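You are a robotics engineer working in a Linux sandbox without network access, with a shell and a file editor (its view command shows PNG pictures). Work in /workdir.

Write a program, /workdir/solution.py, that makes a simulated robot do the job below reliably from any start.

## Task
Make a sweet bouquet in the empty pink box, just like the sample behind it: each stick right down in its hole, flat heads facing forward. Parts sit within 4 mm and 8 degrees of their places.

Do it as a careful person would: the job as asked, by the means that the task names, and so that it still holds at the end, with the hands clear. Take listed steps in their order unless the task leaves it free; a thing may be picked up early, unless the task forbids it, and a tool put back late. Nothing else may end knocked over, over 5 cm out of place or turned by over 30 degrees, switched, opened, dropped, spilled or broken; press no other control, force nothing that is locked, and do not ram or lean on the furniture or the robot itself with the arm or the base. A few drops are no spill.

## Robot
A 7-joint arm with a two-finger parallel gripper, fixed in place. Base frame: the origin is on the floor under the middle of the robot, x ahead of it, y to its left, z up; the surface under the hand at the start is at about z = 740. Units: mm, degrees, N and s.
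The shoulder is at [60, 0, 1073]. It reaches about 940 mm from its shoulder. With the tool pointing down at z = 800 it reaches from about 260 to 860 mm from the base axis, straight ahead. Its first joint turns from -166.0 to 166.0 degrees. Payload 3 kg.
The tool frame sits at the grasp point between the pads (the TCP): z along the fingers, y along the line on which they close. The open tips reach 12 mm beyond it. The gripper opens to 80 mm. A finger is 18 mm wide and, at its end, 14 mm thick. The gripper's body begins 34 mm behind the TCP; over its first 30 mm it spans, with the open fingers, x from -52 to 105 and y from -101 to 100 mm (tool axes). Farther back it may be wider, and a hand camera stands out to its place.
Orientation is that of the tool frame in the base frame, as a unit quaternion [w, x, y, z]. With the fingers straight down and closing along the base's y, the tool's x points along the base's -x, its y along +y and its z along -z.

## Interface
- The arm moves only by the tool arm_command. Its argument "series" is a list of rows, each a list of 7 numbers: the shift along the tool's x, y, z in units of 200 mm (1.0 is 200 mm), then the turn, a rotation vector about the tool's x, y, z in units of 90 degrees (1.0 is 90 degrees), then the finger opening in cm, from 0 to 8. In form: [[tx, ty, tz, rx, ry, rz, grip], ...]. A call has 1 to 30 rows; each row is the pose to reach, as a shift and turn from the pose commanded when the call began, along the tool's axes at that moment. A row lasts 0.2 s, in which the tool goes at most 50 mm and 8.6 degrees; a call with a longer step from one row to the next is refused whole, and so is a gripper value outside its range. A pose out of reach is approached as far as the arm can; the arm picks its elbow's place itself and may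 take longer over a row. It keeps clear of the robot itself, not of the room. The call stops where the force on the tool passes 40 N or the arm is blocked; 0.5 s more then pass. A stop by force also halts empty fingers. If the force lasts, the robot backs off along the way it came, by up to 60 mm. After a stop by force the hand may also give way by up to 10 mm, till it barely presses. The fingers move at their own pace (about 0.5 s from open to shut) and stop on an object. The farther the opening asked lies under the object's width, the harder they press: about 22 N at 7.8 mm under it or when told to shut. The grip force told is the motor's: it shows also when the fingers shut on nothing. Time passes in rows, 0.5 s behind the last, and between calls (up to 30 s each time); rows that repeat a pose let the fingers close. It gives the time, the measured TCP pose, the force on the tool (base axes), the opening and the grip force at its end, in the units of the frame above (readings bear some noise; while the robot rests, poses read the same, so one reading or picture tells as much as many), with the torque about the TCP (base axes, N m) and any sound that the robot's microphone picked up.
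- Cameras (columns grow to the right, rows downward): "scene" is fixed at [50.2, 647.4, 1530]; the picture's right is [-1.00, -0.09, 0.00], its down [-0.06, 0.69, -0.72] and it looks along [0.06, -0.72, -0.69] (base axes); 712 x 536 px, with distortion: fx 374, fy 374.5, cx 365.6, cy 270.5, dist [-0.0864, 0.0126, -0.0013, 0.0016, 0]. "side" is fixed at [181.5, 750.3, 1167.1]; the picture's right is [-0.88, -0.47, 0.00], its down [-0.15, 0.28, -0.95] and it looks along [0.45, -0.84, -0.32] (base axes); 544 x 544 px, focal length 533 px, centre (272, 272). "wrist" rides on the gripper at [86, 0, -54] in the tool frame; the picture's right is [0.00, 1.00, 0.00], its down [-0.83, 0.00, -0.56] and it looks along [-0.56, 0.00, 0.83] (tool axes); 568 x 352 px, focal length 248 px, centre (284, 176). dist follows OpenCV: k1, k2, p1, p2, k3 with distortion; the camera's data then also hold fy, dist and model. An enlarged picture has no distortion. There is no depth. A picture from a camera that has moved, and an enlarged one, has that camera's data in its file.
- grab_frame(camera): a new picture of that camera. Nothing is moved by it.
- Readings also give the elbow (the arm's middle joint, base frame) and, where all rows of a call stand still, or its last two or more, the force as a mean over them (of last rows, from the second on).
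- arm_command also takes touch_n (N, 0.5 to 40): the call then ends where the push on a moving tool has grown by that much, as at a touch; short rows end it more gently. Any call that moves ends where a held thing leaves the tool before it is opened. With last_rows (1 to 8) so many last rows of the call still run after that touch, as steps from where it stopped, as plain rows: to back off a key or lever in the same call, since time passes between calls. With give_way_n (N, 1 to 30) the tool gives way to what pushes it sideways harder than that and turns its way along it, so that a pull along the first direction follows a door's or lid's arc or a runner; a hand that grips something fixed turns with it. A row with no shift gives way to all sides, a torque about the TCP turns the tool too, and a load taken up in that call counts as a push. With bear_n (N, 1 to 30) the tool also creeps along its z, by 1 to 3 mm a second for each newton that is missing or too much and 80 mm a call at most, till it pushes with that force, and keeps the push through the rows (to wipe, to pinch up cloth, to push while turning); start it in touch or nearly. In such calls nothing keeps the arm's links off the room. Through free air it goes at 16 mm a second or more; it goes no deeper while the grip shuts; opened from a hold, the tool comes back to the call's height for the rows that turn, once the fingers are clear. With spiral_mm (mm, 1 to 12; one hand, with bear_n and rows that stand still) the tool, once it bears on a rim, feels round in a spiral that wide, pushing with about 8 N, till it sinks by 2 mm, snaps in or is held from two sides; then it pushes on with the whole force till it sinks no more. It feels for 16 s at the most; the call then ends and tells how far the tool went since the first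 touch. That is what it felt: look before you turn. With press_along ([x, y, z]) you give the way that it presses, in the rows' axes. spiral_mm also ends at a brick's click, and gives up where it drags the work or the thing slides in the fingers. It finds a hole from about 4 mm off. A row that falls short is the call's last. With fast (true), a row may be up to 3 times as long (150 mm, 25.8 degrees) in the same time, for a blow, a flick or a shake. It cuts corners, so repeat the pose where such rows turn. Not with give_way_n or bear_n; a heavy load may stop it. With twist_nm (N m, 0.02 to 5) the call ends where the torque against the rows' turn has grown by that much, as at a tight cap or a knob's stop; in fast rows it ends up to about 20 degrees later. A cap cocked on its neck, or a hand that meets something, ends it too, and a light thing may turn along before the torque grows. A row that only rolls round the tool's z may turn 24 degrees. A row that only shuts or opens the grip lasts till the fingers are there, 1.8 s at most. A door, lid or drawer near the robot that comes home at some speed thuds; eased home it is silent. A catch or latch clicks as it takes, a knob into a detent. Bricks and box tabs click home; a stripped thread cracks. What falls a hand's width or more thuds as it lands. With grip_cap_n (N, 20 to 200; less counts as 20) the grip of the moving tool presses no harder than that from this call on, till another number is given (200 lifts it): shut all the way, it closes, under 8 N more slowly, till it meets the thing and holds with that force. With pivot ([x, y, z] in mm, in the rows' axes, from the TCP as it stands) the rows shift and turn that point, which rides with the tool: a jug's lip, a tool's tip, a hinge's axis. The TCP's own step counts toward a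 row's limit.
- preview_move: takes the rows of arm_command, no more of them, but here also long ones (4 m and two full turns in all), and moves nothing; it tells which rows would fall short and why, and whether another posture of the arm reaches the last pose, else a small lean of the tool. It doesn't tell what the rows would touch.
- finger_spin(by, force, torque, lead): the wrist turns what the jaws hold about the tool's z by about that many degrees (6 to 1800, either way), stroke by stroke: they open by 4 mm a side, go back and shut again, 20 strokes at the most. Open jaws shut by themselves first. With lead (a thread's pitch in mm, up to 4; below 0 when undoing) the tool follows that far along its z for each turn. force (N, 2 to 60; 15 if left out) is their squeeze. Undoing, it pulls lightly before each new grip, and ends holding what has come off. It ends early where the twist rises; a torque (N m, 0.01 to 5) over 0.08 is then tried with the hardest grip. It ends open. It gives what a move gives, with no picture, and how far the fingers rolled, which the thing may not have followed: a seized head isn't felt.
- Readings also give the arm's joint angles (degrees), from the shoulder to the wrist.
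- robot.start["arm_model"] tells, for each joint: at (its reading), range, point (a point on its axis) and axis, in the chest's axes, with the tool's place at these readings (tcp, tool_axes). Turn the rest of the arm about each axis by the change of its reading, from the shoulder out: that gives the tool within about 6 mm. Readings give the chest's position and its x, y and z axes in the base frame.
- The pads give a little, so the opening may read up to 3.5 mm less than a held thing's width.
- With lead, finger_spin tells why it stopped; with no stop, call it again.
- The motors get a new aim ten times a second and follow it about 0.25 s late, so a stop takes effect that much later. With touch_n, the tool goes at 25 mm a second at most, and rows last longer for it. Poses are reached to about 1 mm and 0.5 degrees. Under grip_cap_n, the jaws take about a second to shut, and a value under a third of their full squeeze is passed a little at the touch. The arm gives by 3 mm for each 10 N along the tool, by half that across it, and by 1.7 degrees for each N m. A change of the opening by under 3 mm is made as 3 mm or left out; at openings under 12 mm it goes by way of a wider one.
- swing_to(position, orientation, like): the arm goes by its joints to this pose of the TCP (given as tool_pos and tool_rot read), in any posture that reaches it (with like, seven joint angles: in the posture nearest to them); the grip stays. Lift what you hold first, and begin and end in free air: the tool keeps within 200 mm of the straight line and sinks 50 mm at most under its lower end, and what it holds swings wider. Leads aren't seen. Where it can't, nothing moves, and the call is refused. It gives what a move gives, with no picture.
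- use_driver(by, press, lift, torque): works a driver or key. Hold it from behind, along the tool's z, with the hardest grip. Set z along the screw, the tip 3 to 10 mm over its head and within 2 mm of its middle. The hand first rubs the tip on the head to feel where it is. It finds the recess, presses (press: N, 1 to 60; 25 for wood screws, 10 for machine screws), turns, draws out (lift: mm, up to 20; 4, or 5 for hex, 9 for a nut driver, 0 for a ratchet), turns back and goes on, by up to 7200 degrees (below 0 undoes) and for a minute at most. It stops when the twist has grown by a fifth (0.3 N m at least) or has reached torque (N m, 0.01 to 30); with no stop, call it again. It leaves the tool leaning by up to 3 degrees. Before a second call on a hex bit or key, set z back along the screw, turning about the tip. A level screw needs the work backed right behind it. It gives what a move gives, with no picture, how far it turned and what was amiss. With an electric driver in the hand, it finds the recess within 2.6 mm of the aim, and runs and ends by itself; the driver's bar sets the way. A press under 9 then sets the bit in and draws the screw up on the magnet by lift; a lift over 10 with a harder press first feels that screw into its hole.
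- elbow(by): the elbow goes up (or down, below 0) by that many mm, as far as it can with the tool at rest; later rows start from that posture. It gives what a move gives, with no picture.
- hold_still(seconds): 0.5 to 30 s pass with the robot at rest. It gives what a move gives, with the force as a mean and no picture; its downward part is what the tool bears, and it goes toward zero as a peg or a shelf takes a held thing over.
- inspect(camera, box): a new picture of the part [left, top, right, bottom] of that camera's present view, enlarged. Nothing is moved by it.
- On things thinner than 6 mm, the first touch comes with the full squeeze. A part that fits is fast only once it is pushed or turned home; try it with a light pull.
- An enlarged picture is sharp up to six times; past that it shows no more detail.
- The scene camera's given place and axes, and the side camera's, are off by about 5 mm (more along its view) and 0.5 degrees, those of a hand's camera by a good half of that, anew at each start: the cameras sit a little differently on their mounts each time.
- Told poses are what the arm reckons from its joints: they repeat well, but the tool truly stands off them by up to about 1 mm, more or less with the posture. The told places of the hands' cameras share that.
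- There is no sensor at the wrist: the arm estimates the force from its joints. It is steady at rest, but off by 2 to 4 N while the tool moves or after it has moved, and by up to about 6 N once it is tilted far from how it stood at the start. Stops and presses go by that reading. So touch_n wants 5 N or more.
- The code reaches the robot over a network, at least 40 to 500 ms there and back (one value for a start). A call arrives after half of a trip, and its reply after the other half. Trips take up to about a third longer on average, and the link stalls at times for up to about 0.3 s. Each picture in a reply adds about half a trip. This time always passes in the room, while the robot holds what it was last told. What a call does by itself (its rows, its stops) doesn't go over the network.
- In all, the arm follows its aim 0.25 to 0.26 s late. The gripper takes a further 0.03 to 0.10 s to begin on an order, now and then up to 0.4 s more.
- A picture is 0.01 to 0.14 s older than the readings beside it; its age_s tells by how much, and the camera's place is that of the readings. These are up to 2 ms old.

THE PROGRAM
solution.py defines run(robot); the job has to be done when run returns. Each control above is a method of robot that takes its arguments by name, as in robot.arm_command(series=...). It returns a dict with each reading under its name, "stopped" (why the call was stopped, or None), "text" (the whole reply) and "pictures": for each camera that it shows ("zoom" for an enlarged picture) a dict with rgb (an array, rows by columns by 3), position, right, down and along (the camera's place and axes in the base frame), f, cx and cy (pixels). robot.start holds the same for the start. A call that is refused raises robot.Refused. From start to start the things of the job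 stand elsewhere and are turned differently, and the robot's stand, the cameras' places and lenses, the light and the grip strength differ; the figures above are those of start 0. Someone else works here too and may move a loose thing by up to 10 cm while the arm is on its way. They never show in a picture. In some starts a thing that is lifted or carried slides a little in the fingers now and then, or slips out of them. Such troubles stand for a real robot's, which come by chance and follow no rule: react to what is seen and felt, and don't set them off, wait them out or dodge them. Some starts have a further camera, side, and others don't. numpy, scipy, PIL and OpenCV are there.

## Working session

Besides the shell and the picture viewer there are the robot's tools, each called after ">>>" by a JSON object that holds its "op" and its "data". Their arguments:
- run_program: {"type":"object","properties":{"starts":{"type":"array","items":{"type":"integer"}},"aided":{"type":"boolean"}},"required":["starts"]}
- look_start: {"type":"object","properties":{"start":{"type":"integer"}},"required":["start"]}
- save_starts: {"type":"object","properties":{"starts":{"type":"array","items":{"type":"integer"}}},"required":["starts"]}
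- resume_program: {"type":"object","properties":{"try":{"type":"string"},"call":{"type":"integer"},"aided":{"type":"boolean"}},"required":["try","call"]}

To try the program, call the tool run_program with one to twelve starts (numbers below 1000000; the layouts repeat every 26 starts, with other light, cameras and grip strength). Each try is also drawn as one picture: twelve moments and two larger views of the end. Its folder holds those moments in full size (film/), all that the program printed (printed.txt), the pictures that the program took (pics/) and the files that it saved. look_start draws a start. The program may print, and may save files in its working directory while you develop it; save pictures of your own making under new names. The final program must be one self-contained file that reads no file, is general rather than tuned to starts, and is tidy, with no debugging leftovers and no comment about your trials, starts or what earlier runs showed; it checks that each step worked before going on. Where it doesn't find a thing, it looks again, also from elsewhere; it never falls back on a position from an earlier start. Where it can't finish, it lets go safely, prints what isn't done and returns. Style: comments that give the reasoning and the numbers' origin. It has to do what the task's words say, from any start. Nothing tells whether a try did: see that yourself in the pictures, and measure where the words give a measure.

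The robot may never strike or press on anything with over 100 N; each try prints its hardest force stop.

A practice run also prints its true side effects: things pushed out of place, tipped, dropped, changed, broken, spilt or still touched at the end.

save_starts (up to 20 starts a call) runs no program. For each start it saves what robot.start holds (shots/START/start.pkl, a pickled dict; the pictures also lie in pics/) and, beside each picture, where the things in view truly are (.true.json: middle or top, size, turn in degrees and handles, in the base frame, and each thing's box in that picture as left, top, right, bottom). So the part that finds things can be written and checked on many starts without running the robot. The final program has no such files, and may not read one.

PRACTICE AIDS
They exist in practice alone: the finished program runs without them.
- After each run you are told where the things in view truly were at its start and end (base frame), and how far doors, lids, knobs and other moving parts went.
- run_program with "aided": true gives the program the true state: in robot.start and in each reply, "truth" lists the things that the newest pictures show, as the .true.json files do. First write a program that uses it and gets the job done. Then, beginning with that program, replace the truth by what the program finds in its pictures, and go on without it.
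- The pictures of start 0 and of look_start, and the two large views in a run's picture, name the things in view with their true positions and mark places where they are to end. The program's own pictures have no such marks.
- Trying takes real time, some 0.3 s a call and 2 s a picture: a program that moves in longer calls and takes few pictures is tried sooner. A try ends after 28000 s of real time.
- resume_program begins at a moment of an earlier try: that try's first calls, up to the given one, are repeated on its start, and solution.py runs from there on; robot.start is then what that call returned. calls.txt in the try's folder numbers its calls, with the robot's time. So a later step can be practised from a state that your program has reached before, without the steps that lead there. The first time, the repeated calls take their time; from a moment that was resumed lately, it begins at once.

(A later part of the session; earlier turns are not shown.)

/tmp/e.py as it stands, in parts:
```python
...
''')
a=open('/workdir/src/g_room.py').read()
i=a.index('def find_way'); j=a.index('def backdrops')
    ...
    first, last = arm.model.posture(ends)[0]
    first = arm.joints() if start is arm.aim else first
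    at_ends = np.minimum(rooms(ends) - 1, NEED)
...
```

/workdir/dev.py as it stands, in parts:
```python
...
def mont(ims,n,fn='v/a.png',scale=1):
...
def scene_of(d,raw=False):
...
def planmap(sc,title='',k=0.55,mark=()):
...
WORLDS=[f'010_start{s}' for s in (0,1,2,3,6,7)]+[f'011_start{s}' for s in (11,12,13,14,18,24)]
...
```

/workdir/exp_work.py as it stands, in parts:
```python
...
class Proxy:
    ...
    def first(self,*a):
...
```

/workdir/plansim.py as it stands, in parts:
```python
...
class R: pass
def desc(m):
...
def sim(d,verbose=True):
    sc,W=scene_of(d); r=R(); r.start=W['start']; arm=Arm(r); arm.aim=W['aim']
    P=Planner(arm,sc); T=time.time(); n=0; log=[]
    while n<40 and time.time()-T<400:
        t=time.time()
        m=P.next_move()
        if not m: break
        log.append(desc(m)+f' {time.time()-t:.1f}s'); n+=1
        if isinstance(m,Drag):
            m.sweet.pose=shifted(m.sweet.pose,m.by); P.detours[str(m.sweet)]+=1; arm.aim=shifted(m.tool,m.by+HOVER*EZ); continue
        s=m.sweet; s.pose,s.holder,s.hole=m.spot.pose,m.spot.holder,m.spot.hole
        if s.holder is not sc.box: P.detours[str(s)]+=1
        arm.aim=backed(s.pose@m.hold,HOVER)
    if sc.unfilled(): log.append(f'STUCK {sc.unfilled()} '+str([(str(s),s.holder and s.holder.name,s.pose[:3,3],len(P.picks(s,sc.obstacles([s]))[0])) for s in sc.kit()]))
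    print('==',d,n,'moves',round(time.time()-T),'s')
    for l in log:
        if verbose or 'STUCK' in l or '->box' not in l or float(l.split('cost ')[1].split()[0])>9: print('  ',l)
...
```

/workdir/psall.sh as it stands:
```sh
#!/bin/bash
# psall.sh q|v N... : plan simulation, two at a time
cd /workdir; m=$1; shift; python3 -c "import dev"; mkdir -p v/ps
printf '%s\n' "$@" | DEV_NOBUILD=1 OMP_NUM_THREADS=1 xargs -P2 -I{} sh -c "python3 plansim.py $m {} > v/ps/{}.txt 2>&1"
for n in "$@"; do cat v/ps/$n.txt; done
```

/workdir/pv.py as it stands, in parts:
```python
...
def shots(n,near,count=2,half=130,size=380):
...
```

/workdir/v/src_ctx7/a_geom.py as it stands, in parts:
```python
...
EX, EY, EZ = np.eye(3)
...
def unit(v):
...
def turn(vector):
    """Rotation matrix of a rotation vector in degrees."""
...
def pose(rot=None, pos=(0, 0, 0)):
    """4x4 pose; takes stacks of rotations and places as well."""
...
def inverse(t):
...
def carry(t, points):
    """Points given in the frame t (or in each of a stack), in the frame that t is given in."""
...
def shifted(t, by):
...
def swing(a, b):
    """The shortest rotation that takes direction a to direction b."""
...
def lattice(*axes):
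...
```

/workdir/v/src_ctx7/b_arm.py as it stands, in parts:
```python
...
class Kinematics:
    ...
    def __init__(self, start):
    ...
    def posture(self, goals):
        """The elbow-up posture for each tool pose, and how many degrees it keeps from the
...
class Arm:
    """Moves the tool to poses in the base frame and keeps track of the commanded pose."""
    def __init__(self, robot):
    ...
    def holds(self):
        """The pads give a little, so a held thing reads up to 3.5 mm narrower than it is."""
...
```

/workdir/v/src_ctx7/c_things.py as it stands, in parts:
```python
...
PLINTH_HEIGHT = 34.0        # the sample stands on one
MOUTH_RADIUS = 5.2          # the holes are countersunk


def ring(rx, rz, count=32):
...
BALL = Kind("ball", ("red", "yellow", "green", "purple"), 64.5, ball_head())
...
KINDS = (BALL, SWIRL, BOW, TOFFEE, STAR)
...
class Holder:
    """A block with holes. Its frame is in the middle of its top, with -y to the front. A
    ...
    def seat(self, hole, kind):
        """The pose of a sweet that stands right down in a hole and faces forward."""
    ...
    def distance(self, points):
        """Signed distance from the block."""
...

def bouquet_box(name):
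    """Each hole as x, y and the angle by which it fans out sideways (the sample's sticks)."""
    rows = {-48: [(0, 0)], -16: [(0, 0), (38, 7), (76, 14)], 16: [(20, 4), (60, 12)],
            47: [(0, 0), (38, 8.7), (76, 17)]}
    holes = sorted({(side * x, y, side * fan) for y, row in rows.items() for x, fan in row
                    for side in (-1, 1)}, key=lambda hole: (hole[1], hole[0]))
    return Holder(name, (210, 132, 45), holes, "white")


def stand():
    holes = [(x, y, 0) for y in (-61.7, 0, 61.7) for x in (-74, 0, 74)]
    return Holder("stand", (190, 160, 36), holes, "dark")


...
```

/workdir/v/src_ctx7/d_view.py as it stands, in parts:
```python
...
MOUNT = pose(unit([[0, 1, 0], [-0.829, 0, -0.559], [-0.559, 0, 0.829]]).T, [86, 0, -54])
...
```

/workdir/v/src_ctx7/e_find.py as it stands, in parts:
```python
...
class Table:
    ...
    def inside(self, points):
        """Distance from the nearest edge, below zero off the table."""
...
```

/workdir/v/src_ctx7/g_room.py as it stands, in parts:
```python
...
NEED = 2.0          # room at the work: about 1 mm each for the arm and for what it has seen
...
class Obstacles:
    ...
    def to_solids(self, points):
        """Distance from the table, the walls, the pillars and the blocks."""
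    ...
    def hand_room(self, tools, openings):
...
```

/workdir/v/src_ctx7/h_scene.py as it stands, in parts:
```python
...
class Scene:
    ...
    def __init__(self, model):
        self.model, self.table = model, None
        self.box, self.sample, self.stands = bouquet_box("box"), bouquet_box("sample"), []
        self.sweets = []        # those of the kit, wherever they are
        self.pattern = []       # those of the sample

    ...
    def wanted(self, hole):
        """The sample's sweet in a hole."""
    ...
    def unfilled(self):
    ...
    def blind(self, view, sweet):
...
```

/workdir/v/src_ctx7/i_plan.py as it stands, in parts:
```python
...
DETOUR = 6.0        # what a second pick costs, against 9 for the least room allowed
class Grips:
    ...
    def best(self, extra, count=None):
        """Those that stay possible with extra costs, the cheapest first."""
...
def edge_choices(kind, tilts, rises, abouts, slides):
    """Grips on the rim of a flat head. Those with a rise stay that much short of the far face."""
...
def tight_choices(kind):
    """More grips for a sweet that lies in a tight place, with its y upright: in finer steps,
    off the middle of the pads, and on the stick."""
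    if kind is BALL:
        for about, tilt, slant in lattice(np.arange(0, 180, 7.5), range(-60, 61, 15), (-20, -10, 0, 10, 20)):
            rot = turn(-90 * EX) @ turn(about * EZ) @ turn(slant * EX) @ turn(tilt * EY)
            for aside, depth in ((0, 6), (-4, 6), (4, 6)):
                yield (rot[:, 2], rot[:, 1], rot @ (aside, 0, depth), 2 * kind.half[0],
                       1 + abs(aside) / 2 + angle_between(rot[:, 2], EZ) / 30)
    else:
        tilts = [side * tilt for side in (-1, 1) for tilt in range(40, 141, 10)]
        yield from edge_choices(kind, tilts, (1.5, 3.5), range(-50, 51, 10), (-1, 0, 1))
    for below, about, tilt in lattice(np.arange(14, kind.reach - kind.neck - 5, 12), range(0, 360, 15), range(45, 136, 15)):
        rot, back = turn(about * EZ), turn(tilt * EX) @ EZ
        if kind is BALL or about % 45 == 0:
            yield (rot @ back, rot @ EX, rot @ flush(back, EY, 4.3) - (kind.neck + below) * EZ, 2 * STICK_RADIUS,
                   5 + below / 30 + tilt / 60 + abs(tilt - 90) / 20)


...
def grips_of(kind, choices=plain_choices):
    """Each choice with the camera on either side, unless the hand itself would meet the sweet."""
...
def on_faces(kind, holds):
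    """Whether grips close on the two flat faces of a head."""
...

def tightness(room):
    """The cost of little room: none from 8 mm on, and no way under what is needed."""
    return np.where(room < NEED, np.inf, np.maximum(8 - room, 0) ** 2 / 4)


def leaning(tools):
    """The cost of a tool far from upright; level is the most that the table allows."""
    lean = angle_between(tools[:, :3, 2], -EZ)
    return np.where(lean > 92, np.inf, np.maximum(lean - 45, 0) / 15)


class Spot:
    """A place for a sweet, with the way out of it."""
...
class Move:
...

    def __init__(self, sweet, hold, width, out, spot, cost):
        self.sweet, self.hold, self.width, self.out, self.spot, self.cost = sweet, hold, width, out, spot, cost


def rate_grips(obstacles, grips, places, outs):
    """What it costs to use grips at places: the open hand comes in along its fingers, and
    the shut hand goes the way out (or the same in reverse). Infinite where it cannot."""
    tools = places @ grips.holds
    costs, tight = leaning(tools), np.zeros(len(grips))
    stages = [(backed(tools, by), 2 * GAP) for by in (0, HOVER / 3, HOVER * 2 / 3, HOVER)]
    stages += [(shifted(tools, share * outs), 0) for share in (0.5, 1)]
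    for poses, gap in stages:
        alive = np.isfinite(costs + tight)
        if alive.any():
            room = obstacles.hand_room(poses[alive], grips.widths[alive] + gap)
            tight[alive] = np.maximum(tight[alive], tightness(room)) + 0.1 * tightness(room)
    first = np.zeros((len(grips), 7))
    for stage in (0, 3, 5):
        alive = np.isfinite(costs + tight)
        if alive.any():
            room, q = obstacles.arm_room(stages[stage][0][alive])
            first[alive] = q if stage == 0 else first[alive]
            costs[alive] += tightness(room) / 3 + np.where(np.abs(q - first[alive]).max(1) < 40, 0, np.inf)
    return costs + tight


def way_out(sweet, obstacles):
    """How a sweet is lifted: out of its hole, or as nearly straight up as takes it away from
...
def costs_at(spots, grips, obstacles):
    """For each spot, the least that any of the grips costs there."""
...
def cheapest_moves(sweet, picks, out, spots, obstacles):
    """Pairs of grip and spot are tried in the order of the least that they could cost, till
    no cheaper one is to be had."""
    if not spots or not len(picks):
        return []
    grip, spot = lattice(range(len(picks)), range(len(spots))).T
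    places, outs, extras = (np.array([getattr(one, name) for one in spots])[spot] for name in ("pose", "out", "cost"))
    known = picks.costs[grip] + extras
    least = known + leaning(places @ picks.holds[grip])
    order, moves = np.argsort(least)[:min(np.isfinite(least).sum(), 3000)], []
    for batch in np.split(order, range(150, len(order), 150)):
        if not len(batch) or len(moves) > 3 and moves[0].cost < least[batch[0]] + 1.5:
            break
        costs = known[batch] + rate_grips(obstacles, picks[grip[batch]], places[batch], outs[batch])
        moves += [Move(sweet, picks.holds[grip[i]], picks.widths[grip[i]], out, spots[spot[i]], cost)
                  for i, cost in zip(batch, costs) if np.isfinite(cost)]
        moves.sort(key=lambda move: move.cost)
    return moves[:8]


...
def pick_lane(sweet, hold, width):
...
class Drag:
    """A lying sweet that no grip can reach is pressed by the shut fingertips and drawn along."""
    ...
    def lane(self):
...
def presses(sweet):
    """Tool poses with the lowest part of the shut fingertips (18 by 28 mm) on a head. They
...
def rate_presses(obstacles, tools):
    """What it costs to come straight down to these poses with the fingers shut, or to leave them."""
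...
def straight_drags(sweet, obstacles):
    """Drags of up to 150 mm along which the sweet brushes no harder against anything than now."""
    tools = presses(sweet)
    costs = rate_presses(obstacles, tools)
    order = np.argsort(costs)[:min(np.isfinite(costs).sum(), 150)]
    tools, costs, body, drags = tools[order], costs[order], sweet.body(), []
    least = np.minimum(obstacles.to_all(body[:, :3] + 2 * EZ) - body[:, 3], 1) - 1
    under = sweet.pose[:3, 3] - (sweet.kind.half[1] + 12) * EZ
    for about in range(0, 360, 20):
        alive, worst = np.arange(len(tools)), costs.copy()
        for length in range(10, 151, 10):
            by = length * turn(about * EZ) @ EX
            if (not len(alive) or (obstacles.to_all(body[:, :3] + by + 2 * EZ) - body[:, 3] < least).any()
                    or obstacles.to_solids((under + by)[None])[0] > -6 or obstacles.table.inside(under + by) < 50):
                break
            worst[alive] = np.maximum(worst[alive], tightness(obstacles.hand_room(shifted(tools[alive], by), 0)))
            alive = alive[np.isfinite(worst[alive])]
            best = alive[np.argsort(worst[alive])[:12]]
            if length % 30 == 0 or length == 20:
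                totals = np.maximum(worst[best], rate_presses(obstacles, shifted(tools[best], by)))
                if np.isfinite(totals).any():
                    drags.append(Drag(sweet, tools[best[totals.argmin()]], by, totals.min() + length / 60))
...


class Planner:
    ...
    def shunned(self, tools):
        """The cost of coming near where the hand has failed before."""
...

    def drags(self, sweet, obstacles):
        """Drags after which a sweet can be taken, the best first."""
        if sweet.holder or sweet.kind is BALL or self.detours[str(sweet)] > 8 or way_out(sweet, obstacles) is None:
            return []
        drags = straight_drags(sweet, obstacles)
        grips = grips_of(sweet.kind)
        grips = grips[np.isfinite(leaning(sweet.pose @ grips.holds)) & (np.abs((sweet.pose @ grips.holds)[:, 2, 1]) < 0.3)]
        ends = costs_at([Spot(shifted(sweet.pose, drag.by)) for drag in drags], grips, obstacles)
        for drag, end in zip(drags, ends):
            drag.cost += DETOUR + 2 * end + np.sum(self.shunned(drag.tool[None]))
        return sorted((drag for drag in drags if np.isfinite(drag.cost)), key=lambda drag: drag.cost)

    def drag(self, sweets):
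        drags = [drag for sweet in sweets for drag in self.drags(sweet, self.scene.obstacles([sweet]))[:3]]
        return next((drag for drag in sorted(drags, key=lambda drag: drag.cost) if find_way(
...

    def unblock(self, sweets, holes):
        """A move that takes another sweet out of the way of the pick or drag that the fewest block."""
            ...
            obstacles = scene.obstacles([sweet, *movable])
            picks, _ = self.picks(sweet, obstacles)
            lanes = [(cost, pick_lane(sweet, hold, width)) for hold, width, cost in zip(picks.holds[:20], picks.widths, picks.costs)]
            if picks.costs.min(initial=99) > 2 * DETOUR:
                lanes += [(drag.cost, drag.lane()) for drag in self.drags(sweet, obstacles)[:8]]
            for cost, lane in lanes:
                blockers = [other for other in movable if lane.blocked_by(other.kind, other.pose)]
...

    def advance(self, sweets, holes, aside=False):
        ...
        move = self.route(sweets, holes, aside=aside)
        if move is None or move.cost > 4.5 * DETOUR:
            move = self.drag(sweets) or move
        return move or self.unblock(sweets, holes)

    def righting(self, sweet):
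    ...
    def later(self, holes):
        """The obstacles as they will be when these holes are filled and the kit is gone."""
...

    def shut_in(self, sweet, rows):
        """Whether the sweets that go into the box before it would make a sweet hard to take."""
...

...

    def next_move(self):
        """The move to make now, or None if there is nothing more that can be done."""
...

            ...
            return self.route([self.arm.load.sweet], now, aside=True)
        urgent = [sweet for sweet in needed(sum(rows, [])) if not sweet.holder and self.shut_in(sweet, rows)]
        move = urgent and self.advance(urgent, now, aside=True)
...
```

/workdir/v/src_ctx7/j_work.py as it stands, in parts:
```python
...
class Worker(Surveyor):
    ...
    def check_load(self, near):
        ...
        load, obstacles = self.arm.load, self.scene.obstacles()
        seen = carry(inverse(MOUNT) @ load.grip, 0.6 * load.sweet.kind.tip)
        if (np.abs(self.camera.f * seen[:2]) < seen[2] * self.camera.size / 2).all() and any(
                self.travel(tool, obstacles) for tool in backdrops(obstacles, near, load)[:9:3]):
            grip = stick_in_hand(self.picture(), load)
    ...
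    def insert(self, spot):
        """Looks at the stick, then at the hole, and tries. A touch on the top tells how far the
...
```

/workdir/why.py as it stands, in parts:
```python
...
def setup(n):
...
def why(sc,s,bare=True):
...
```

```bash
cd /workdir && cat why.py pv.py; for n in 7 8 11 25; do cat v/ps/$n.txt | cut -c1-200; done
```

```text
import sys; sys.path.insert(0,'/workdir')
from dev import *
class R: pass
def setup(n):
    sc,W=scene_of(WORLDS[n]); r=R(); r.start=W['start']; arm=Arm(r); arm.aim=W['aim']
    for s in sc.sweets:
        if s.holder: s.pose=s.holder.seat(s.hole,s.kind) if s.kind is BALL else frame_of(EZ,s.pose[:3,1],s.holder.seat(s.hole,s.kind)[:3,3])
    return sc,Planner(arm,sc)
def why(sc,s,bare=True):
    ob=sc.obstacles([o for o in sc.kit()] if bare else [s]); out=way_out(s,ob)
    print(s,s.pose[:3,3],'up',s.pose[:3,2].round(2),'out',out)
    if out is None: return
    for ch in (plain_choices,tight_choices):
        g=grips_of(s.kind,ch); T=s.pose@g.holds; ok=np.isfinite(leaning(T)); g=g[ok]; T=T[ok]
        hand=np.min([ob.hand_room(backed(T,b),g.widths+2*GAP) for b in (0,20,40,60)],0)
        arm=np.min([ob.arm_room(backed(T,b))[0] for b in (0,60)],0); sl=ob.model.posture(T)[1]
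        both=np.minimum(hand,arm); o=np.argsort(-both)[:3]
        print(' ',ch.__name__,len(g),'hand ok',(hand>2).sum(),'arm ok',(arm>2).sum(),'both',(both>2).sum())
        for i in list(o)+[np.argmax(hand)]: print(f'     w {g.widths[i]:.0f} lean {angle_between(T[i,:3,2],-EZ):.0f} hand {hand[i]:.1f} arm {arm[i]:.1f} slack {sl[i]:.0f} cost {g.costs[i]:.1f}')
if __name__=='__main__':
    for n,near in ((7,(590,202)),(11,(877,231)),(11,(865,187)),(25,(783,439))):
        sc,P=setup(n); s=min(sc.sweets,key=lambda s:np.linalg.norm(s.pose[:2,3]-near)); print(n,end=' '); why(sc,s)
        print('   walls',[(w[0][:2].round(2),round(w[1]-w[0]@s.pose[:3,3])) for w in sc.table.walls])
from dev import *
def shots(n,near,count=2,half=130,size=380):
    sc,W=scene_of(WORLDS[n]); _,cam,views=loadw(WORLDS[n]); cam.error=W['error']
    s=min(sc.sweets,key=lambda s:np.linalg.norm(s.pose[:2,3]-near)); c=carry(s.pose,s.kind.tip/3)
    vs=sorted([v for v in views if v.frames(c,-30)],key=lambda v:-v.scale(c))[:count]; out=[]
    for v in vs:
        k=size/(2*half*v.scale(c)); im=np.pad(cv2.resize(v.rgb,None,fx=k,fy=k,interpolation=cv2.INTER_CUBIC),((size,size),(size,size),(0,0))); p=(v.project(c)*k).astype(int)+size//2
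        out.append(im[p[1]:p[1]+size,p[0]:p[0]+size])
    return out
if __name__=='__main__': mont(shots(11,(865,187))+shots(25,(783,439))+shots(7,(590,202),2,80)+shots(9,(800,-300)),4)
== 010_start7 18 moves 111 s
   orange toffee loose->stand 7 long tilt 90 lean 10,90 cost 23.3 7.3s
   red ball      loose->table None stick tilt 90 lean 4,0 cost 22.5 11.4s
   gold star     stand->stand 8 face tilt 0 lean 1,0 cost 6.0 8.5s
   orange toffee loose->stand 6 stick tilt 90 lean 0,90 cost 21.9 7.3s
   STUCK [2] [('yellow ball', None, array([590.4, 201.7, 753.5]), 0)]
== 013_start8 25 moves 258 s
   red ball      loose->stand 6 ball tilt 86 lean 4,86 cost 13.3 14.1s
   pink swirl    stand->stand 6 edge tilt 15 lean 16,15 cost 8.0 17.5s
   blue swirl    DRAG [ -60.  -103.9] lean 30 cost 27.6 21.6s
   blue swirl    loose->stand 1 edge tilt 61 lean 30,61 cost 17.1 13.5s
   gold star     stand->stand 2 face tilt 0 lean 1,0 cost 6.0 10.0s
   blue swirl    DRAG [20.  0.] lean 0 cost 30.4 16.8s
   blue swirl    loose->stand 8 edge tilt 90 lean 0,90 cost 26.8 8.9s
   orange toffee DRAG [-3.5 19.7] lean 30 cost 33.2 12.1s
   orange toffee DRAG [ 15. -26.] lean 30 cost 31.6 11.7s
   orange toffee DRAG [-56.4 -20.5] lean 30 cost 46.5 9.9s
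   orange toffee loose->box   13 long tilt 90 lean 0,90 cost 17.0 8.6s
   gold star     stand->stand 2 face tilt 0 lean 1,0 cost 9.0 7.0s
   STUCK [10] [('gold star', 'stand', array([673.2, 239.7, 885.7]), 31)]
== 011_start11 27 moves 245 s
   blue swirl    stand->stand 3 face tilt 0 lean 1,0 cost 6.0 11.2s
   orange toffee DRAG [  5.2 -29.5] lean 10 cost 47.0 9.1s
   orange toffee DRAG [ -3.5 -19.7] lean 0 cost 40.8 9.9s
   orange toffee loose->stand 3 stick tilt 75 lean 15,75 cost 25.8 7.3s
   yellow ball   loose->stand 8 ball tilt 75 lean 16,75 cost 12.8 6.6s
   blue swirl    DRAG [ 60.  103.9] lean 0 cost 30.4 12.5s
   blue swirl    DRAG [-10.   17.3] lean 0 cost 28.4 18.3s
   blue swirl    DRAG [-20.   0.] lean 0 cost 28.4 19.8s
   blue swirl    DRAG [20.  0.] lean 0 cost 28.4 17.3s
   blue swirl    DRAG [-20.   0.] lean 0 cost 28.4 18.3s
   blue swirl    DRAG [20.  0.] lean 0 cost 28.4 16.6s
   blue swirl    DRAG [-20.   0.] lean 0 cost 28.4 18.0s
   blue swirl    DRAG [20.  0.] lean 0 cost 28.4 16.3s
   blue swirl    loose->stand 7 stick tilt 90 lean 0,90 cost 50.9 11.3s
   STUCK [7, 13] [('orange toffee', None, array([876.8, 231.3, 747.1]), 0), ('pink swirl', None, array([865.2, 187.1, 760.7]), 0)]
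== 014_start25 18 moves 56 s
   yellow ball   loose->stand 1 ball tilt 75 lean 15,75 cost 11.2 6.7s
   red ball      loose->stand 1 ball tilt 61 lean 33,61 cost 19.3 5.1s
   blue swirl    stand->stand 2 edge tilt 15 lean 14,15 cost 8.1 6.8s
   pink swirl    stand->stand 0 edge tilt 15 lean 16,15 cost 8.0 5.1s
   STUCK [13] [('orange toffee', None, array([783. , 438.6, 746.7]), 0)]
```

```bash
cd /workdir && cat > ed.py <<'E'
def path(fn): return '/workdir/src/'+fn+('' if fn.endswith('.py') else '.py')
def sub(fn,a,b,n=1):
    s=open(path(fn)).read()
    assert s.count(a)>=1,(fn,a)
    assert n==0 or s.count(a)==n,(fn,a,s.count(a))
    open(path(fn),'w').write(s.replace(a,b))
def cut(fn,start,end,new):
    s=open(path(fn)).read(); assert s.count(start)==1,(fn,start,s.count(start)); i=s.index(start); j=s.index(end,i+1) if end else len(s)
    open(path(fn),'w').write(s[:i]+new+s[j:])
E
sed -i 's/first = arm.joints() if start is arm.aim else first/first = arm.joints() if np.array_equal(start, arm.aim) else first/' /tmp/e.py && python3 /tmp/e.py && python3 - <<'E'
import sys; sys.path.insert(0,'/workdir')
s=open('/workdir/plansim.py').read()
s=s.replace("        t=time.time()\n","        t=time.time(); arm.reading={'joint angles':arm.model.posture(arm.aim[None])[0][0]}\n")
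open('/workdir/plansim.py','w').write(s)
s=open('/workdir/why.py').read()
s=s.replace("arm.aim=W['aim']\n","arm.aim=W['aim']; arm.reading={'joint angles':arm.model.posture(arm.aim[None])[0][0]}\n")
open('/workdir/why.py','w').write(s)
from dev import *
mont([planmap(scene_of(WORLDS[n])[0],str(n),0.62) for n in (7,8,11,25)],2)
E
```

```text
(no output)
```

View /workdir/v/a.png

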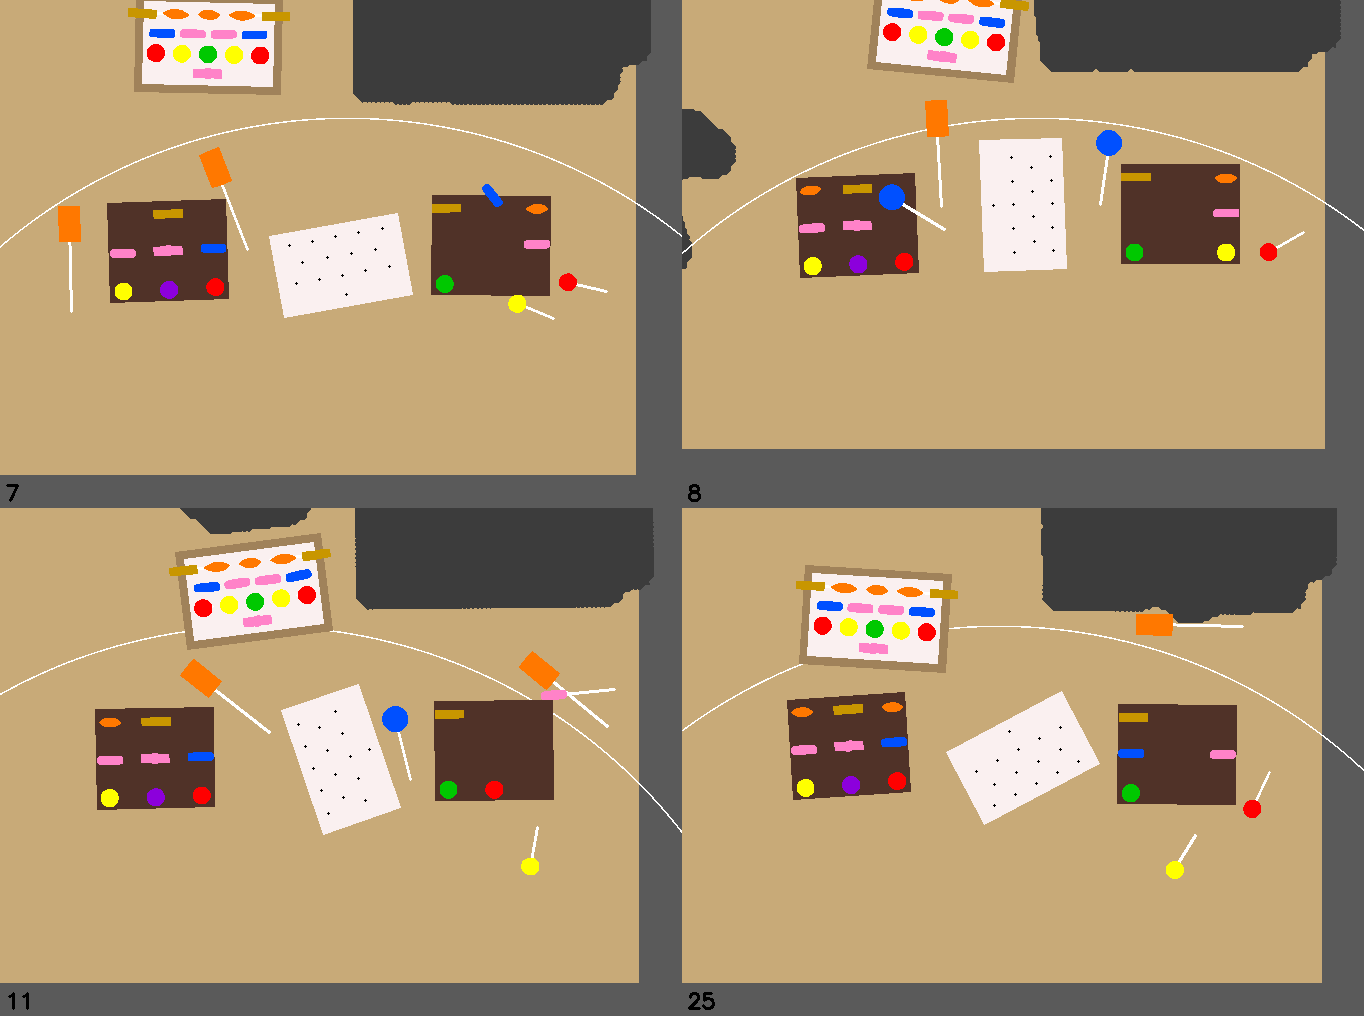

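```bash
cd /workdir && cat > /tmp/e.py <<'E'
import sys; sys.path.insert(0,'/workdir')
from ed import sub,cut
# pre-lean
cut('c_things','def bouquet_box','def stand()','''def bouquet_box(name, upright=0.0):
    """Each hole as x, y and the angle by which it fans out sideways (the sample's sticks)."""
    rows = {-48: [(0, 0)], -16: [(0, 0), (38, 7), (76, 14)], 16: [(20, 4), (60, 12)],
            47: [(0, 0), (38, 8.7), (76, 17)]}
    holes = sorted({(side * x, y, side * fan or upright) for y, row in rows.items() for x, fan in row
                    for side in (-1, 1)}, key=lambda hole: (hole[1], hole[0]))
    return Holder(name, (210, 132, 45), holes, "white")


''')
sub('c_things','''MOUTH_RADIUS = 5.2          # the holes are countersunk
''','''MOUTH_RADIUS = 5.2          # the holes are countersunk
PLAY = 2.6                  # degrees by which a stick can lean toward each side of its square hole
''')
sub('h_scene','''        self.box, self.sample, self.stands = bouquet_box("box"), bouquet_box("sample"), []
''','''        # A stick left quite upright may fall into its hole's corner, 4.5 mm off at a tall
        # one's middle. Leaned a little, it rests against a side, as those in the fan do.
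        self.box, self.sample, self.stands = bouquet_box("box", 0.7 * PLAY), bouquet_box("sample"), []
''')
# tightness
cut('i_plan','def tightness','def leaning','''def unseen(kind, holds):
    """Whether grips put the stick out of the camera's view (47 and 34 degrees to each side)."""
    seen = carry(inverse(holds @ MOUNT), [0.6 * kind.tip])[:, 0]
    return (np.abs(seen[:, :2]) > seen[:, 2:] * (1.07, 0.67)).any(1)


def tightness(room):
    """The cost of little room: none from 8 mm on. Under what is needed it is a last resort,
    since a finger may then land on something and has to try again."""
    return np.where(room < 0, np.inf, np.maximum(8 - room, 0) ** 2 / 4 + 12 * np.maximum(NEED - room, 0))


''')
sub('i_plan','''    def __init__(self, sweet, hold, width, out, spot, cost):
        self.sweet, self.hold, self.width, self.out, self.spot, self.cost = sweet, hold, width, out, spot, cost
''','''    def __init__(self, sweet, hold, width, out, spot, cost):
        self.sweet, self.hold, self.width, self.out, self.spot, self.cost = sweet, hold, width, out, spot, cost
''')
sub('i_plan','''            costs[alive] += tightness(room) / 3 + np.where(np.abs(q - first[alive]).max(1) < 40, 0, np.inf)
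''','''            swing = np.abs(q - first[alive]).max(1)     # large near a singular posture
            costs[alive] += tightness(room - 2) / 3 + np.where(swing < 40, np.maximum(swing - 20, 0) / 4, np.inf)
''')
sub('i_plan','''    known = picks.costs[grip] + extras
''','''    blind = unseen(sweet.kind, picks.holds) * np.where(on_faces(sweet.kind, picks.holds), DETOUR, 2 * DETOUR)
    known = picks.costs[grip] + extras + blind[grip] * np.array([bool(one.holder) for one in spots])[spot]
''')
sub('i_plan','''        yield from edge_choices(kind, tilts, (1.5, 3.5), range(-50, 51, 10), (-1, 0, 1))
''','''        yield from edge_choices(kind, tilts, (1.5, 3.5), range(-50, 51, 10), (-1, 0, 1))
        for tilt, depth, slide in lattice(tilts, (0.25, 0.5), (-0.6, -0.3, 0.3)):       # one that stands on its rim
            back = turn(tilt * EY) @ EZ
            yield back, EY, kind.half * (depth * back + slide * EZ), 2 * kind.half[1], 1 + abs(tilt) / 30 + 3 * abs(slide)
''')
cut('i_plan','    def drags(self','    def drag(self','''    def drags(self, sweet, obstacles):
        """Drags after which a sweet is much easier to take, the best first."""
        if sweet.holder or sweet.kind is BALL or self.detours[str(sweet)] > 8 or way_out(sweet, obstacles) is None:
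            return []
        now = self.picks(sweet, obstacles)[0].costs.min(initial=np.inf)
        drags = straight_drags(sweet, obstacles) if now > 2 * DETOUR else []
        grips = grips_of(sweet.kind)
        grips = grips[np.isfinite(leaning(sweet.pose @ grips.holds)) & (np.abs((sweet.pose @ grips.holds)[:, 2, 1]) < 0.3)]
        ends = costs_at([Spot(shifted(sweet.pose, drag.by)) for drag in drags], grips, obstacles)
        for drag, end in zip(drags, ends):
            drag.cost += DETOUR + 2 * end + np.sum(self.shunned(drag.tool[None]))
        return sorted((drag for drag, end in zip(drags, ends) if end < now - DETOUR), key=lambda drag: drag.cost)

''')
sub('i_plan','''        if move is None or move.cost > 4.5 * DETOUR:
            move = self.drag(sweets) or move
        return move or self.unblock(sweets, holes)
''','''        if move is None or move.cost > 4.5 * DETOUR:
            move = self.drag(sweets) or self.unblock(sweets, holes) or move
        return move
''')
sub('i_plan','''            picks, _ = self.picks(sweet, obstacles)
            lanes = [(cost, pick_lane(sweet, hold, width)) for hold, width, cost in zip(picks.holds[:20], picks.widths, picks.costs)]
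            if picks.costs.min(initial=99) > 2 * DETOUR:
                lanes += [(drag.cost, drag.lane()) for drag in self.drags(sweet, obstacles)[:8]]
''','''            picks, now = (self.picks(sweet, among)[0] for among in (obstacles, scene.obstacles([sweet])))
            picks = picks[picks.costs < now.costs.min(initial=np.inf) - DETOUR][:20]
            lanes = [(cost, pick_lane(sweet, hold, width)) for hold, width, cost in zip(picks.holds, picks.widths, picks.costs)]
            lanes += [(drag.cost, drag.lane()) for drag in self.drags(sweet, obstacles)[:8]]
''')
sub('i_plan','''    """Drags of up to 150 mm along which''','''    """Drags of up to 240 mm along which''')
sub('i_plan','for length in range(10, 151, 10):','for length in range(10, 241, 10):')
cut('i_plan','    def shut_in','    def next_move','''    def urgent(self, sweet, rows):
        """Whether a loose sweet had better be fetched before the next row goes into the box:
        because the sweets before it would shut it in, or because it is hard to take and
        the arm will need the room over the box, which only the balls leave free."""
        if self.scene.wanted(rows[0][0]).kind.reach > BALL.reach:
            if self.picks(sweet, self.scene.obstacles([sweet]))[0].costs.min(initial=np.inf) > 2 * DETOUR:
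                return True
        if self.scene.box.distance(sweet.pose[:3, 3]) > 160:
            return False
        last = max(i for i, row in enumerate(rows) if str(sweet) in [str(self.scene.wanted(hole)) for hole in row])
        now, then = (self.picks(sweet, self.later(holes))[0].costs.min(initial=np.inf) for holes in ([], sum(rows[:last + 1], [])))
        return then >= max(now + 3, DETOUR)

    def cost_as_last(self, hole, holes):
        """What it costs to fill a hole after the other ones."""
        kind, obstacles = self.scene.wanted(hole).kind, self.later(set(holes) - {hole})
        return costs_at([Spot(self.scene.box.seat(hole, kind), self.scene.box)], grips_of(kind).best(0, 150), obstacles)[0]

    def layers(self, row):
        """Splits a row so that the holes which their neighbours would shut in come first."""
        costs = np.array([self.cost_as_last(hole, row) for hole in row])
        hard = [hole for hole, cost in zip(row, costs) if cost > max(DETOUR, costs.min() + 1)]
        return (self.layers(hard) if hard else []) + [[hole for hole in row if hole not in hard]]

    def rows(self):
        """The holes still to be filled, row by row. The front row may come last if the hand
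        can still get at it then: in the stand its sweets are hemmed in by taller ones."""
        holes = self.scene.unfilled()
        rows = [[hole for hole in row if hole in holes] for row in self.scene.box.rows() if set(row) & set(holes)]
        if len(rows) > 1 and rows[0] == [0] and self.cost_as_last(0, holes) < 1.5 * DETOUR:
            rows.append(rows.pop(0))
        return self.layers(rows[0]) + rows[1:] if rows else []

''')
sub('i_plan','not sweet.holder and self.shut_in(sweet, rows)','not sweet.holder and self.urgent(sweet, rows)')
sub('j_work','''        seen = carry(inverse(MOUNT) @ load.grip, 0.6 * load.sweet.kind.tip)
        if (np.abs(self.camera.f * seen[:2]) < seen[2] * self.camera.size / 2).all() and any(
''','''        if not unseen(load.sweet.kind, inverse(load.grip)[None])[0] and any(
''')
E
python3 /tmp/e.py && time ./psall.sh q 7 8 11 25
```

```text
== 010_start7 25 moves 120 s
   orange toffee loose->stand 7 long tilt 90 lean 10,90 cost 23.3 7.2s
   red ball      loose->table None stick tilt 90 lean 4,0 cost 22.5 14.5s
   yellow ball   loose->table None stick tilt 105 lean 29,21 cost 53.4 9.5s
   yellow ball   loose->table None ball tilt 75 lean 15,15 cost 24.2 4.1s
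   yellow ball   loose->table None ball tilt 75 lean 15,15 cost 30.2 3.7s
   yellow ball   loose->table None ball tilt 75 lean 15,15 cost 36.2 4.0s
   yellow ball   loose->table None ball tilt 75 lean 15,15 cost 42.2 3.9s
   yellow ball   loose->table None ball tilt 75 lean 15,15 cost 48.2 3.8s
   yellow ball   loose->stand 8 ball tilt 45 lean 45,45 cost 53.2 4.2s
   blue swirl    loose->box   6 edge tilt 15 lean 16,19 cost 20.0 8.7s
   orange toffee loose->stand 8 stick tilt 90 lean 0,90 cost 21.9 5.8s
== 013_start8 22 moves 269 s
   red ball      loose->stand 0 ball tilt 86 lean 4,86 cost 13.3 15.3s
   gold star     stand->stand 1 face tilt 0 lean 1,0 cost 6.0 38.0s
   orange toffee loose->table None edge tilt 110 lean 20,20 cost 34.0 29.7s
   blue swirl    loose->stand 6 edge tilt 90 lean 0,90 cost 20.9 23.9s
   gold star     stand->stand 3 face tilt 0 lean 1,0 cost 9.0 24.6s
   blue swirl    loose->stand 8 edge tilt 81 lean 10,81 cost 20.7 18.6s
   orange toffee stand->stand 0 face tilt 0 lean 2,0 cost 9.0 8.0s
== 011_start11 18 moves 198 s
   orange toffee DRAG [  5.2 -29.5] lean 30 cost 80.1 14.3s
   orange toffee loose->stand 6 long tilt 90 lean 20,90 cost 30.2 13.5s
   yellow ball   loose->stand 8 ball tilt 75 lean 16,75 cost 12.8 6.9s
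   blue swirl    DRAG [ 60.  103.9] lean 0 cost 30.4 16.7s
   blue swirl    loose->table None edge tilt 90 lean 0,0 cost 33.9 26.8s
   blue swirl    loose->box   9 edge tilt 56 lean 40,61 cost 16.1 11.1s
   STUCK [7, 13] [('orange toffee', None, array([876.8, 231.3, 747.1]), 0), ('pink swirl', None, array([865.2, 187.1, 760.7]), 0)]
== 014_start25 22 moves 71 s
   yellow ball   loose->stand 1 ball tilt 75 lean 15,75 cost 11.2 7.7s
   red ball      loose->stand 1 ball tilt 72 lean 18,72 cost 20.7 5.3s
   gold star     stand->stand 1 face tilt 0 lean 1,0 cost 6.0 6.2s
   orange toffee DRAG [-68.9  57.9] lean 20 cost 42.1 1.9s
   orange toffee loose->stand 0 long tilt 90 lean 10,90 cost 25.6 4.4s
   blue swirl    stand->stand 6 edge tilt 15 lean 14,15 cost 8.1 4.2s
   pink swirl    stand->stand 6 edge tilt 15 lean 16,15 cost 8.0 4.3s
real	5m41.721s
user	10m16.339s
sys	0m33.724s
```

```bash
cd /workdir && cat > /tmp/a.py <<'E'
import sys; sys.path.insert(0,'/workdir')
from why import *
for n,near in ((11,(877,231)),(11,(865,187))):
    sc,P=setup(n); s=min(sc.sweets,key=lambda s:np.linalg.norm(s.pose[:2,3]-near)); print(n,end=' '); why(sc,s); why(sc,s,False)
    print('   walls',[(w[0][:2].round(2),round(w[1]-w[0]@s.pose[:3,3])) for w in sc.table.walls]); print(s.pose)
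from pv import shots
mont(shots(11,(865,187),3,110,440),3)
E
python3 /tmp/a.py; (OMP_NUM_THREADS=1 python3 plansim.py v 7 | cut -c1-120)
```

```text
11 orange toffee [876.8 231.3 747.1] up [-0.1  1.  -0. ] out [ 0.  0. 52.]
  plain_choices 122 hand ok 7 arm ok 10 both 0
     w 57 lean 30 hand 3.5 arm -1.0 slack -1 cost 12.5
     w 33 lean 15 hand 3.5 arm -1.0 slack -1 cost 5.0
     w 33 lean 0 hand 3.5 arm -1.0 slack -1 cost 5.5
     w 33 lean 15 hand 3.5 arm -1.0 slack -1 cost 5.0
  tight_choices 727 hand ok 50 arm ok 29 both 0
     w 33 lean 20 hand 1.3 arm -1.0 slack -1 cost 6.8
     w 33 lean 20 hand 0.3 arm -1.0 slack -1 cost 6.8
     w 33 lean 20 hand 1.3 arm -1.0 slack -1 cost 4.8
     w 33 lean 10 hand 5.5 arm -1.0 slack -1 cost 5.8
orange toffee [876.8 231.3 747.1] up [-0.1  1.  -0. ] out None
   walls [(array([0.7, 0.7]), 292), (array([ 0.7, -0.7]), 159), (array([-0.7,  0.7]), 1277)]
[[ -1.    0.   -0.1 876.8]
 [ -0.1   0.    1.  231.3]
 [  0.    1.   -0.  747.1]
 [  0.    0.    0.    1. ]]
11 pink swirl [865.2 187.1 760.7] up [-0.8  0.6  0.2] out [ 0.  0. 52.]
  plain_choices 230 hand ok 0 arm ok 18 both 0
     w 12 lean 20 hand -1.7 arm 25.0 slack 22 cost 2.0
     w 12 lean 5 hand -2.9 arm -1.0 slack -1 cost 2.5
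     w 12 lean 5 hand -2.9 arm -1.0 slack -1 cost 2.5
     w 12 lean 20 hand -1.7 arm 25.0 slack 22 cost 2.0
  tight_choices 2040 hand ok 20 arm ok 40 both 0
     w 12 lean 10 hand 1.2 arm -1.0 slack -1 cost 5.1
     w 12 lean 10 hand 1.3 arm -1.0 slack -1 cost 4.9
     w 12 lean 10 hand -0.1 arm -1.0 slack -1 cost 5.8
     w 4 lean 5 hand 10.6 arm -1.0 slack -1 cost 7.5
pink swirl [865.2 187.1 760.7] up [-0.8  0.6  0.2] out [ 0.  0. 52.]
  plain_choices 230 hand ok 0 arm ok 0 both 0
     w 12 lean 5 hand -2.9 arm -1.0 slack -1 cost 2.5
     w 12 lean 5 hand -2.9 arm -1.0 slack -1 cost 2.5
     w 12 lean 10 hand -3.6 arm -1.0 slack -1 cost 3.0
     w 12 lean 20 hand -1.7 arm -18.2 slack 22 cost 2.0
  tight_choices 2040 hand ok 12 arm ok 0 both 0
     w 4 lean 5 hand 4.3 arm -1.0 slack -1 cost 8.7
     w 4 lean 5 hand 3.3 arm -1.0 slack -1 cost 8.3
     w 4 lean 5 hand 2.1 arm -1.0 slack -1 cost 7.5
     w 12 lean 10 hand 7.1 arm -1.0 slack -1 cost 5.8
   walls [(array([0.7, 0.7]), 331), (array([ 0.7, -0.7]), 136), (array([-0.7,  0.7]), 1300)]
[[ -0.1  -0.6  -0.8 865.2]
 [  0.1  -0.8   0.6 187.1]
 [ -1.   -0.    0.2 760.7]
 [  0.    0.    0.    1. ]]
== 010_start7 25 moves 118 s
   orange toffee loose->stand 7 long tilt 90 lean 10,90 cost 23.3 7.4s
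   green ball    stand->box   3 ball tilt 0 lean 2,2 cost 0.0 12.0s
   red ball      stand->box   5 ball tilt 15 lean 16,7 cost 0.5 8.3s
   yellow ball   stand->box   4 ball tilt 15 lean 18,21 cost 0.5 8.2s
   red ball      loose->table None stick tilt 90 lean 4,0 cost 22.5 13.9s
   red ball      loose->box   1 ball tilt 45 lean 45,33 cost 3.8 1.1s
   yellow ball   loose->table None stick tilt 105 lean 29,21 cost 53.4 9.3s
   yellow ball   loose->table None ball tilt 75 lean 15,15 cost 24.2 4.1s
   yellow ball   loose->table None ball tilt 75 lean 15,15 cost 30.2 3.8s
   yellow ball   loose->table None ball tilt 75 lean 15,15 cost 36.2 3.8s
   yellow ball   loose->table None ball tilt 75 lean 15,15 cost 42.2 3.9s
   yellow ball   loose->table None ball tilt 75 lean 15,15 cost 48.2 3.8s
   yellow ball   loose->stand 8 ball tilt 45 lean 45,45 cost 53.2 4.1s
   yellow ball   stand->box   2 ball tilt 15 lean 15,10 cost 0.5 1.6s
   blue swirl    loose->box   6 edge tilt 15 lean 16,19 cost 20.0 8.7s
   pink swirl    stand->box   8 edge tilt 15 lean 14,16 cost 2.0 1.5s
   blue swirl    stand->box   9 face tilt 0 lean 1,12 cost 0.0 2.3s
   pink swirl    stand->box   7 face tilt 0 lean 1,4 cost 0.0 1.7s
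   gold star     stand->box   10 face tilt 0 lean 1,17 cost 0.0 2.4s
   orange toffee stand->box   11 face tilt 0 lean 1,9 cost 0.0 2.4s
   gold star     stand->box   14 face tilt 0 lean 1,17 cost 0.0 1.9s
   pink bow      stand->box   0 edge tilt 15 lean 15,15 cost 3.6 1.9s
   orange toffee stand->box   12 face tilt 0 lean 0,2 cost 0.0 2.1s
   orange toffee loose->stand 8 stick tilt 90 lean 0,90 cost 21.9 5.6s
   orange toffee stand->box   13 face tilt 0 lean 0,9 cost 0.0 2.1s
```

View /workdir/v/a.png

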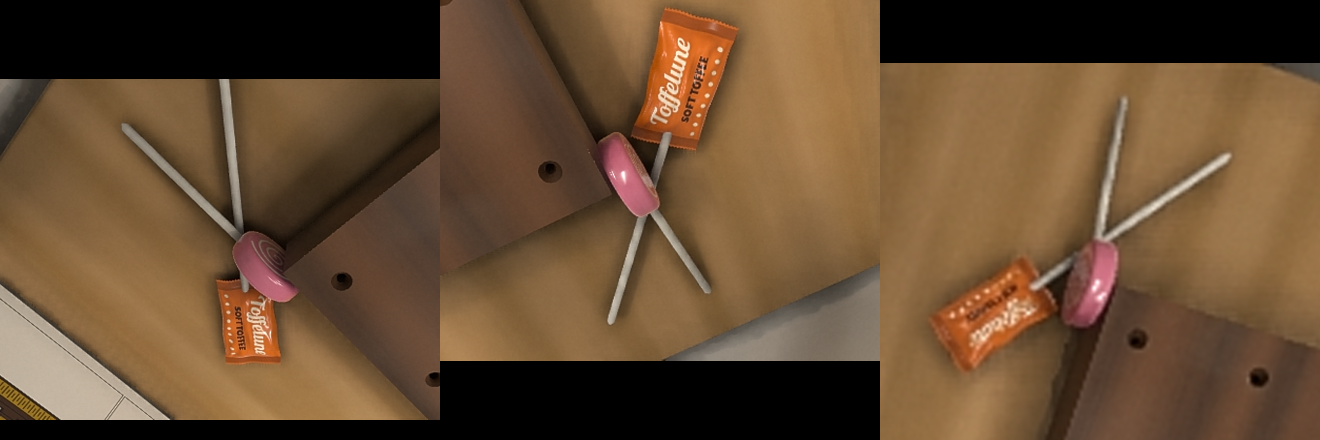

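```bash
cd /workdir && cat >> dev.py <<'E'
import copyreg
def _kind(n): return next(k for k in KINDS if k.name==n)
copyreg.pickle(Kind,lambda k:(_kind,(k.name,)))
def simstate(n,k): return pickle.load(open(f'/workdir/v/ps/{n}_{k}.pkl','rb'))
E
python3 - <<'E'
s=open('/workdir/plansim.py').read()
s=s.replace("        m=P.next_move()\n","        pickle.dump(P,open(f'/workdir/v/ps/{d.split(\"start\")[1]}_{n}.pkl','wb')); m=P.next_move()\n")
s=s.replace("log.append(desc(m)+","log.append(f'{n:2d} '+desc(m)+")
s=s.replace("m.sweet.pose=shifted(m.sweet.pose,m.by)","m.sweet.pose=m.place")
s=s.replace("r=R(); r.start=W['start']; arm=Arm(r); arm.aim=W['aim']","r=R(); r.start=W['start']; arm=Arm(r); arm.aim=W['aim']; arm.robot=None")
s=s.replace("        if s.holder is not sc.box: P.detours[str(s)]+=1\n","        if s.holder is not sc.box: P.detours[str(s)]+=1\n        if not s.holder and s.kind is BALL: s.pose=pose(swing(s.pose[:3,2],unit(s.pose[:3,2]*(1,1,0))+.19*EZ)@s.pose[:3,:3],s.pose[:3,3]-EZ)\n")
s=s.replace("time.time()-T<400","time.time()-T<520")
open('/workdir/plansim.py','w').write(s)
E
cat > /tmp/e.py <<'E'
import sys; sys.path.insert(0,'/workdir')
from ed import sub,cut
sub('i_plan',"lattice(tilts, (0.25, 0.5), (-0.6, -0.3, 0.3)):","lattice(tilts, (0.1, 0.4), (-0.8, -0.55, -0.3, 0.3)):")
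sub('i_plan','''    def __init__(self, sweet, tool, by, cost):
        self.sweet, self.tool, self.by, self.cost = sweet, tool, by, cost
''','''    def __init__(self, sweet, tool, place, cost):
        self.sweet, self.tool, self.place, self.cost = sweet, tool, place, cost
        self.by = (place - sweet.pose)[:3, 3]
''')
cut('i_plan','def straight_drags','class Planner','''def drawn_along(sweet, way, obstacles):
    """Yields the poses, every 10 mm, of a sweet drawn along by its head, for as long as it brushes
    no harder against anything than at first. A trailing stick that meets a block swings aside."""
    def rooms(place, measure):
        return measure(carry(place, body[:, :3]) + 2 * EZ) - body[:, 3]

    body, place = sweet.kind.body, sweet.pose
    least = np.minimum(rooms(place, obstacles.to_all), 1) - 1
    for _ in range(24):
        place = shifted(place, 10 * way)
        under = place[:3, 3] - (sweet.kind.half[1] + 12) * EZ
        for _ in range(5):
            if (rooms(place, obstacles.to_solids) < least).any() and way @ place[:3, 2] > 0:
                place = pose(turn(3 * np.sign(np.cross(place[:3, 2], way)[2]) * EZ) @ place[:3, :3], place[:3, 3])
        if ((rooms(place, obstacles.to_all) < least - 1).any() or obstacles.to_solids(under[None])[0] > -6
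                or obstacles.table.inside(under) < 50):
            return
        yield place


def straight_drags(sweet, obstacles):
    """The drags that the sweet and the hand can make, every 20 degrees and 30 mm."""
    tools = presses(sweet)
    costs = rate_presses(obstacles, tools)
    order = np.argsort(costs)[:min(np.isfinite(costs).sum(), 150)]
    tools, costs, drags = tools[order], costs[order], []
    for about in range(0, 360, 20) if len(tools) else ():
        alive, worst = np.arange(len(tools)), costs.copy()
        for count, place in enumerate(drawn_along(sweet, turn(about * EZ) @ EX, obstacles), 1):
            by = (place - sweet.pose)[:3, 3]
            worst[alive] = np.maximum(worst[alive], tightness(obstacles.hand_room(shifted(tools[alive], by), 0)))
            alive = alive[np.isfinite(worst[alive])]
            if not len(alive):
                break
            if count % 3 == 0 or count == 2:
                best = alive[np.argsort(worst[alive])[:12]]
                totals = np.maximum(worst[best], rate_presses(obstacles, shifted(tools[best], by)))
                if np.isfinite(totals).any():
                    drags.append(Drag(sweet, tools[best[totals.argmin()]], place, totals.min() + count / 6))
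    return drags


''')
sub('i_plan',"[Spot(shifted(sweet.pose, drag.by)) for drag in drags]","[Spot(drag.place) for drag in drags]")
sub('j_work',"sweet.pose = shifted(sweet.pose, (arm.aim - tool)[:3, 3] * (1, 1, 0))","sweet.pose = pose(drag.place[:3, :3], sweet.pose[:3, 3] + (arm.aim - tool)[:3, 3] * (1, 1, 0))")
E
python3 /tmp/e.py && time ./psall.sh q 7 11
```

```text
== 010_start7 21 moves 109 s
    0 orange toffee loose->stand 7 long tilt 90 lean 10,90 cost 23.3 7.4s
    4 red ball      loose->table None stick tilt 90 lean 4,0 cost 22.5 14.2s
    6 yellow ball   loose->table None stick tilt 105 lean 29,21 cost 53.4 9.5s
    7 yellow ball   loose->table None ball tilt 75 lean 4,15 cost 24.1 4.2s
    8 yellow ball   loose->table None ball tilt 75 lean 4,15 cost 30.1 4.5s
    9 yellow ball   loose->box   2 ball tilt 30 lean 49,24 cost 35.0 4.7s
   10 blue swirl    loose->box   6 edge tilt 15 lean 16,19 cost 20.0 9.3s
   19 orange toffee loose->stand 8 stick tilt 90 lean 0,90 cost 21.9 5.7s
== 011_start11 23 moves 353 s
    0 orange toffee DRAG [  5.2 -29.5] lean 30 cost 80.1 15.8s
    1 orange toffee loose->stand 6 long tilt 90 lean 20,90 cost 30.2 15.0s
    6 yellow ball   loose->stand 8 ball tilt 75 lean 16,75 cost 12.8 7.2s
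    8 blue swirl    DRAG [ 60.  103.9] lean 0 cost 30.4 18.0s
    9 gold star     stand->stand 5 face tilt 0 lean 1,0 cost 6.0 17.2s
   10 gold star     stand->stand 7 face tilt 0 lean 0,0 cost 9.0 19.3s
   13 blue swirl    loose->table None edge tilt 90 lean 0,0 cost 33.9 35.8s
   14 blue swirl    loose->box   9 edge tilt 56 lean 40,61 cost 16.1 20.0s
   20 pink swirl    loose->stand 7 face tilt 60 lean 20,60 cost 40.9 28.1s
   21 orange toffee DRAG [-137.9  115.7] lean 20 cost 32.0 3.1s
   22 orange toffee loose->box   13 long tilt 90 lean 0,90 cost 17.0 9.1s
   STUCK [7] [('pink swirl', 'stand', array([690.3, 149.3, 846.1]), 77)]
real	5m54.312s
user	7m16.471s
sys	0m23.897s
```

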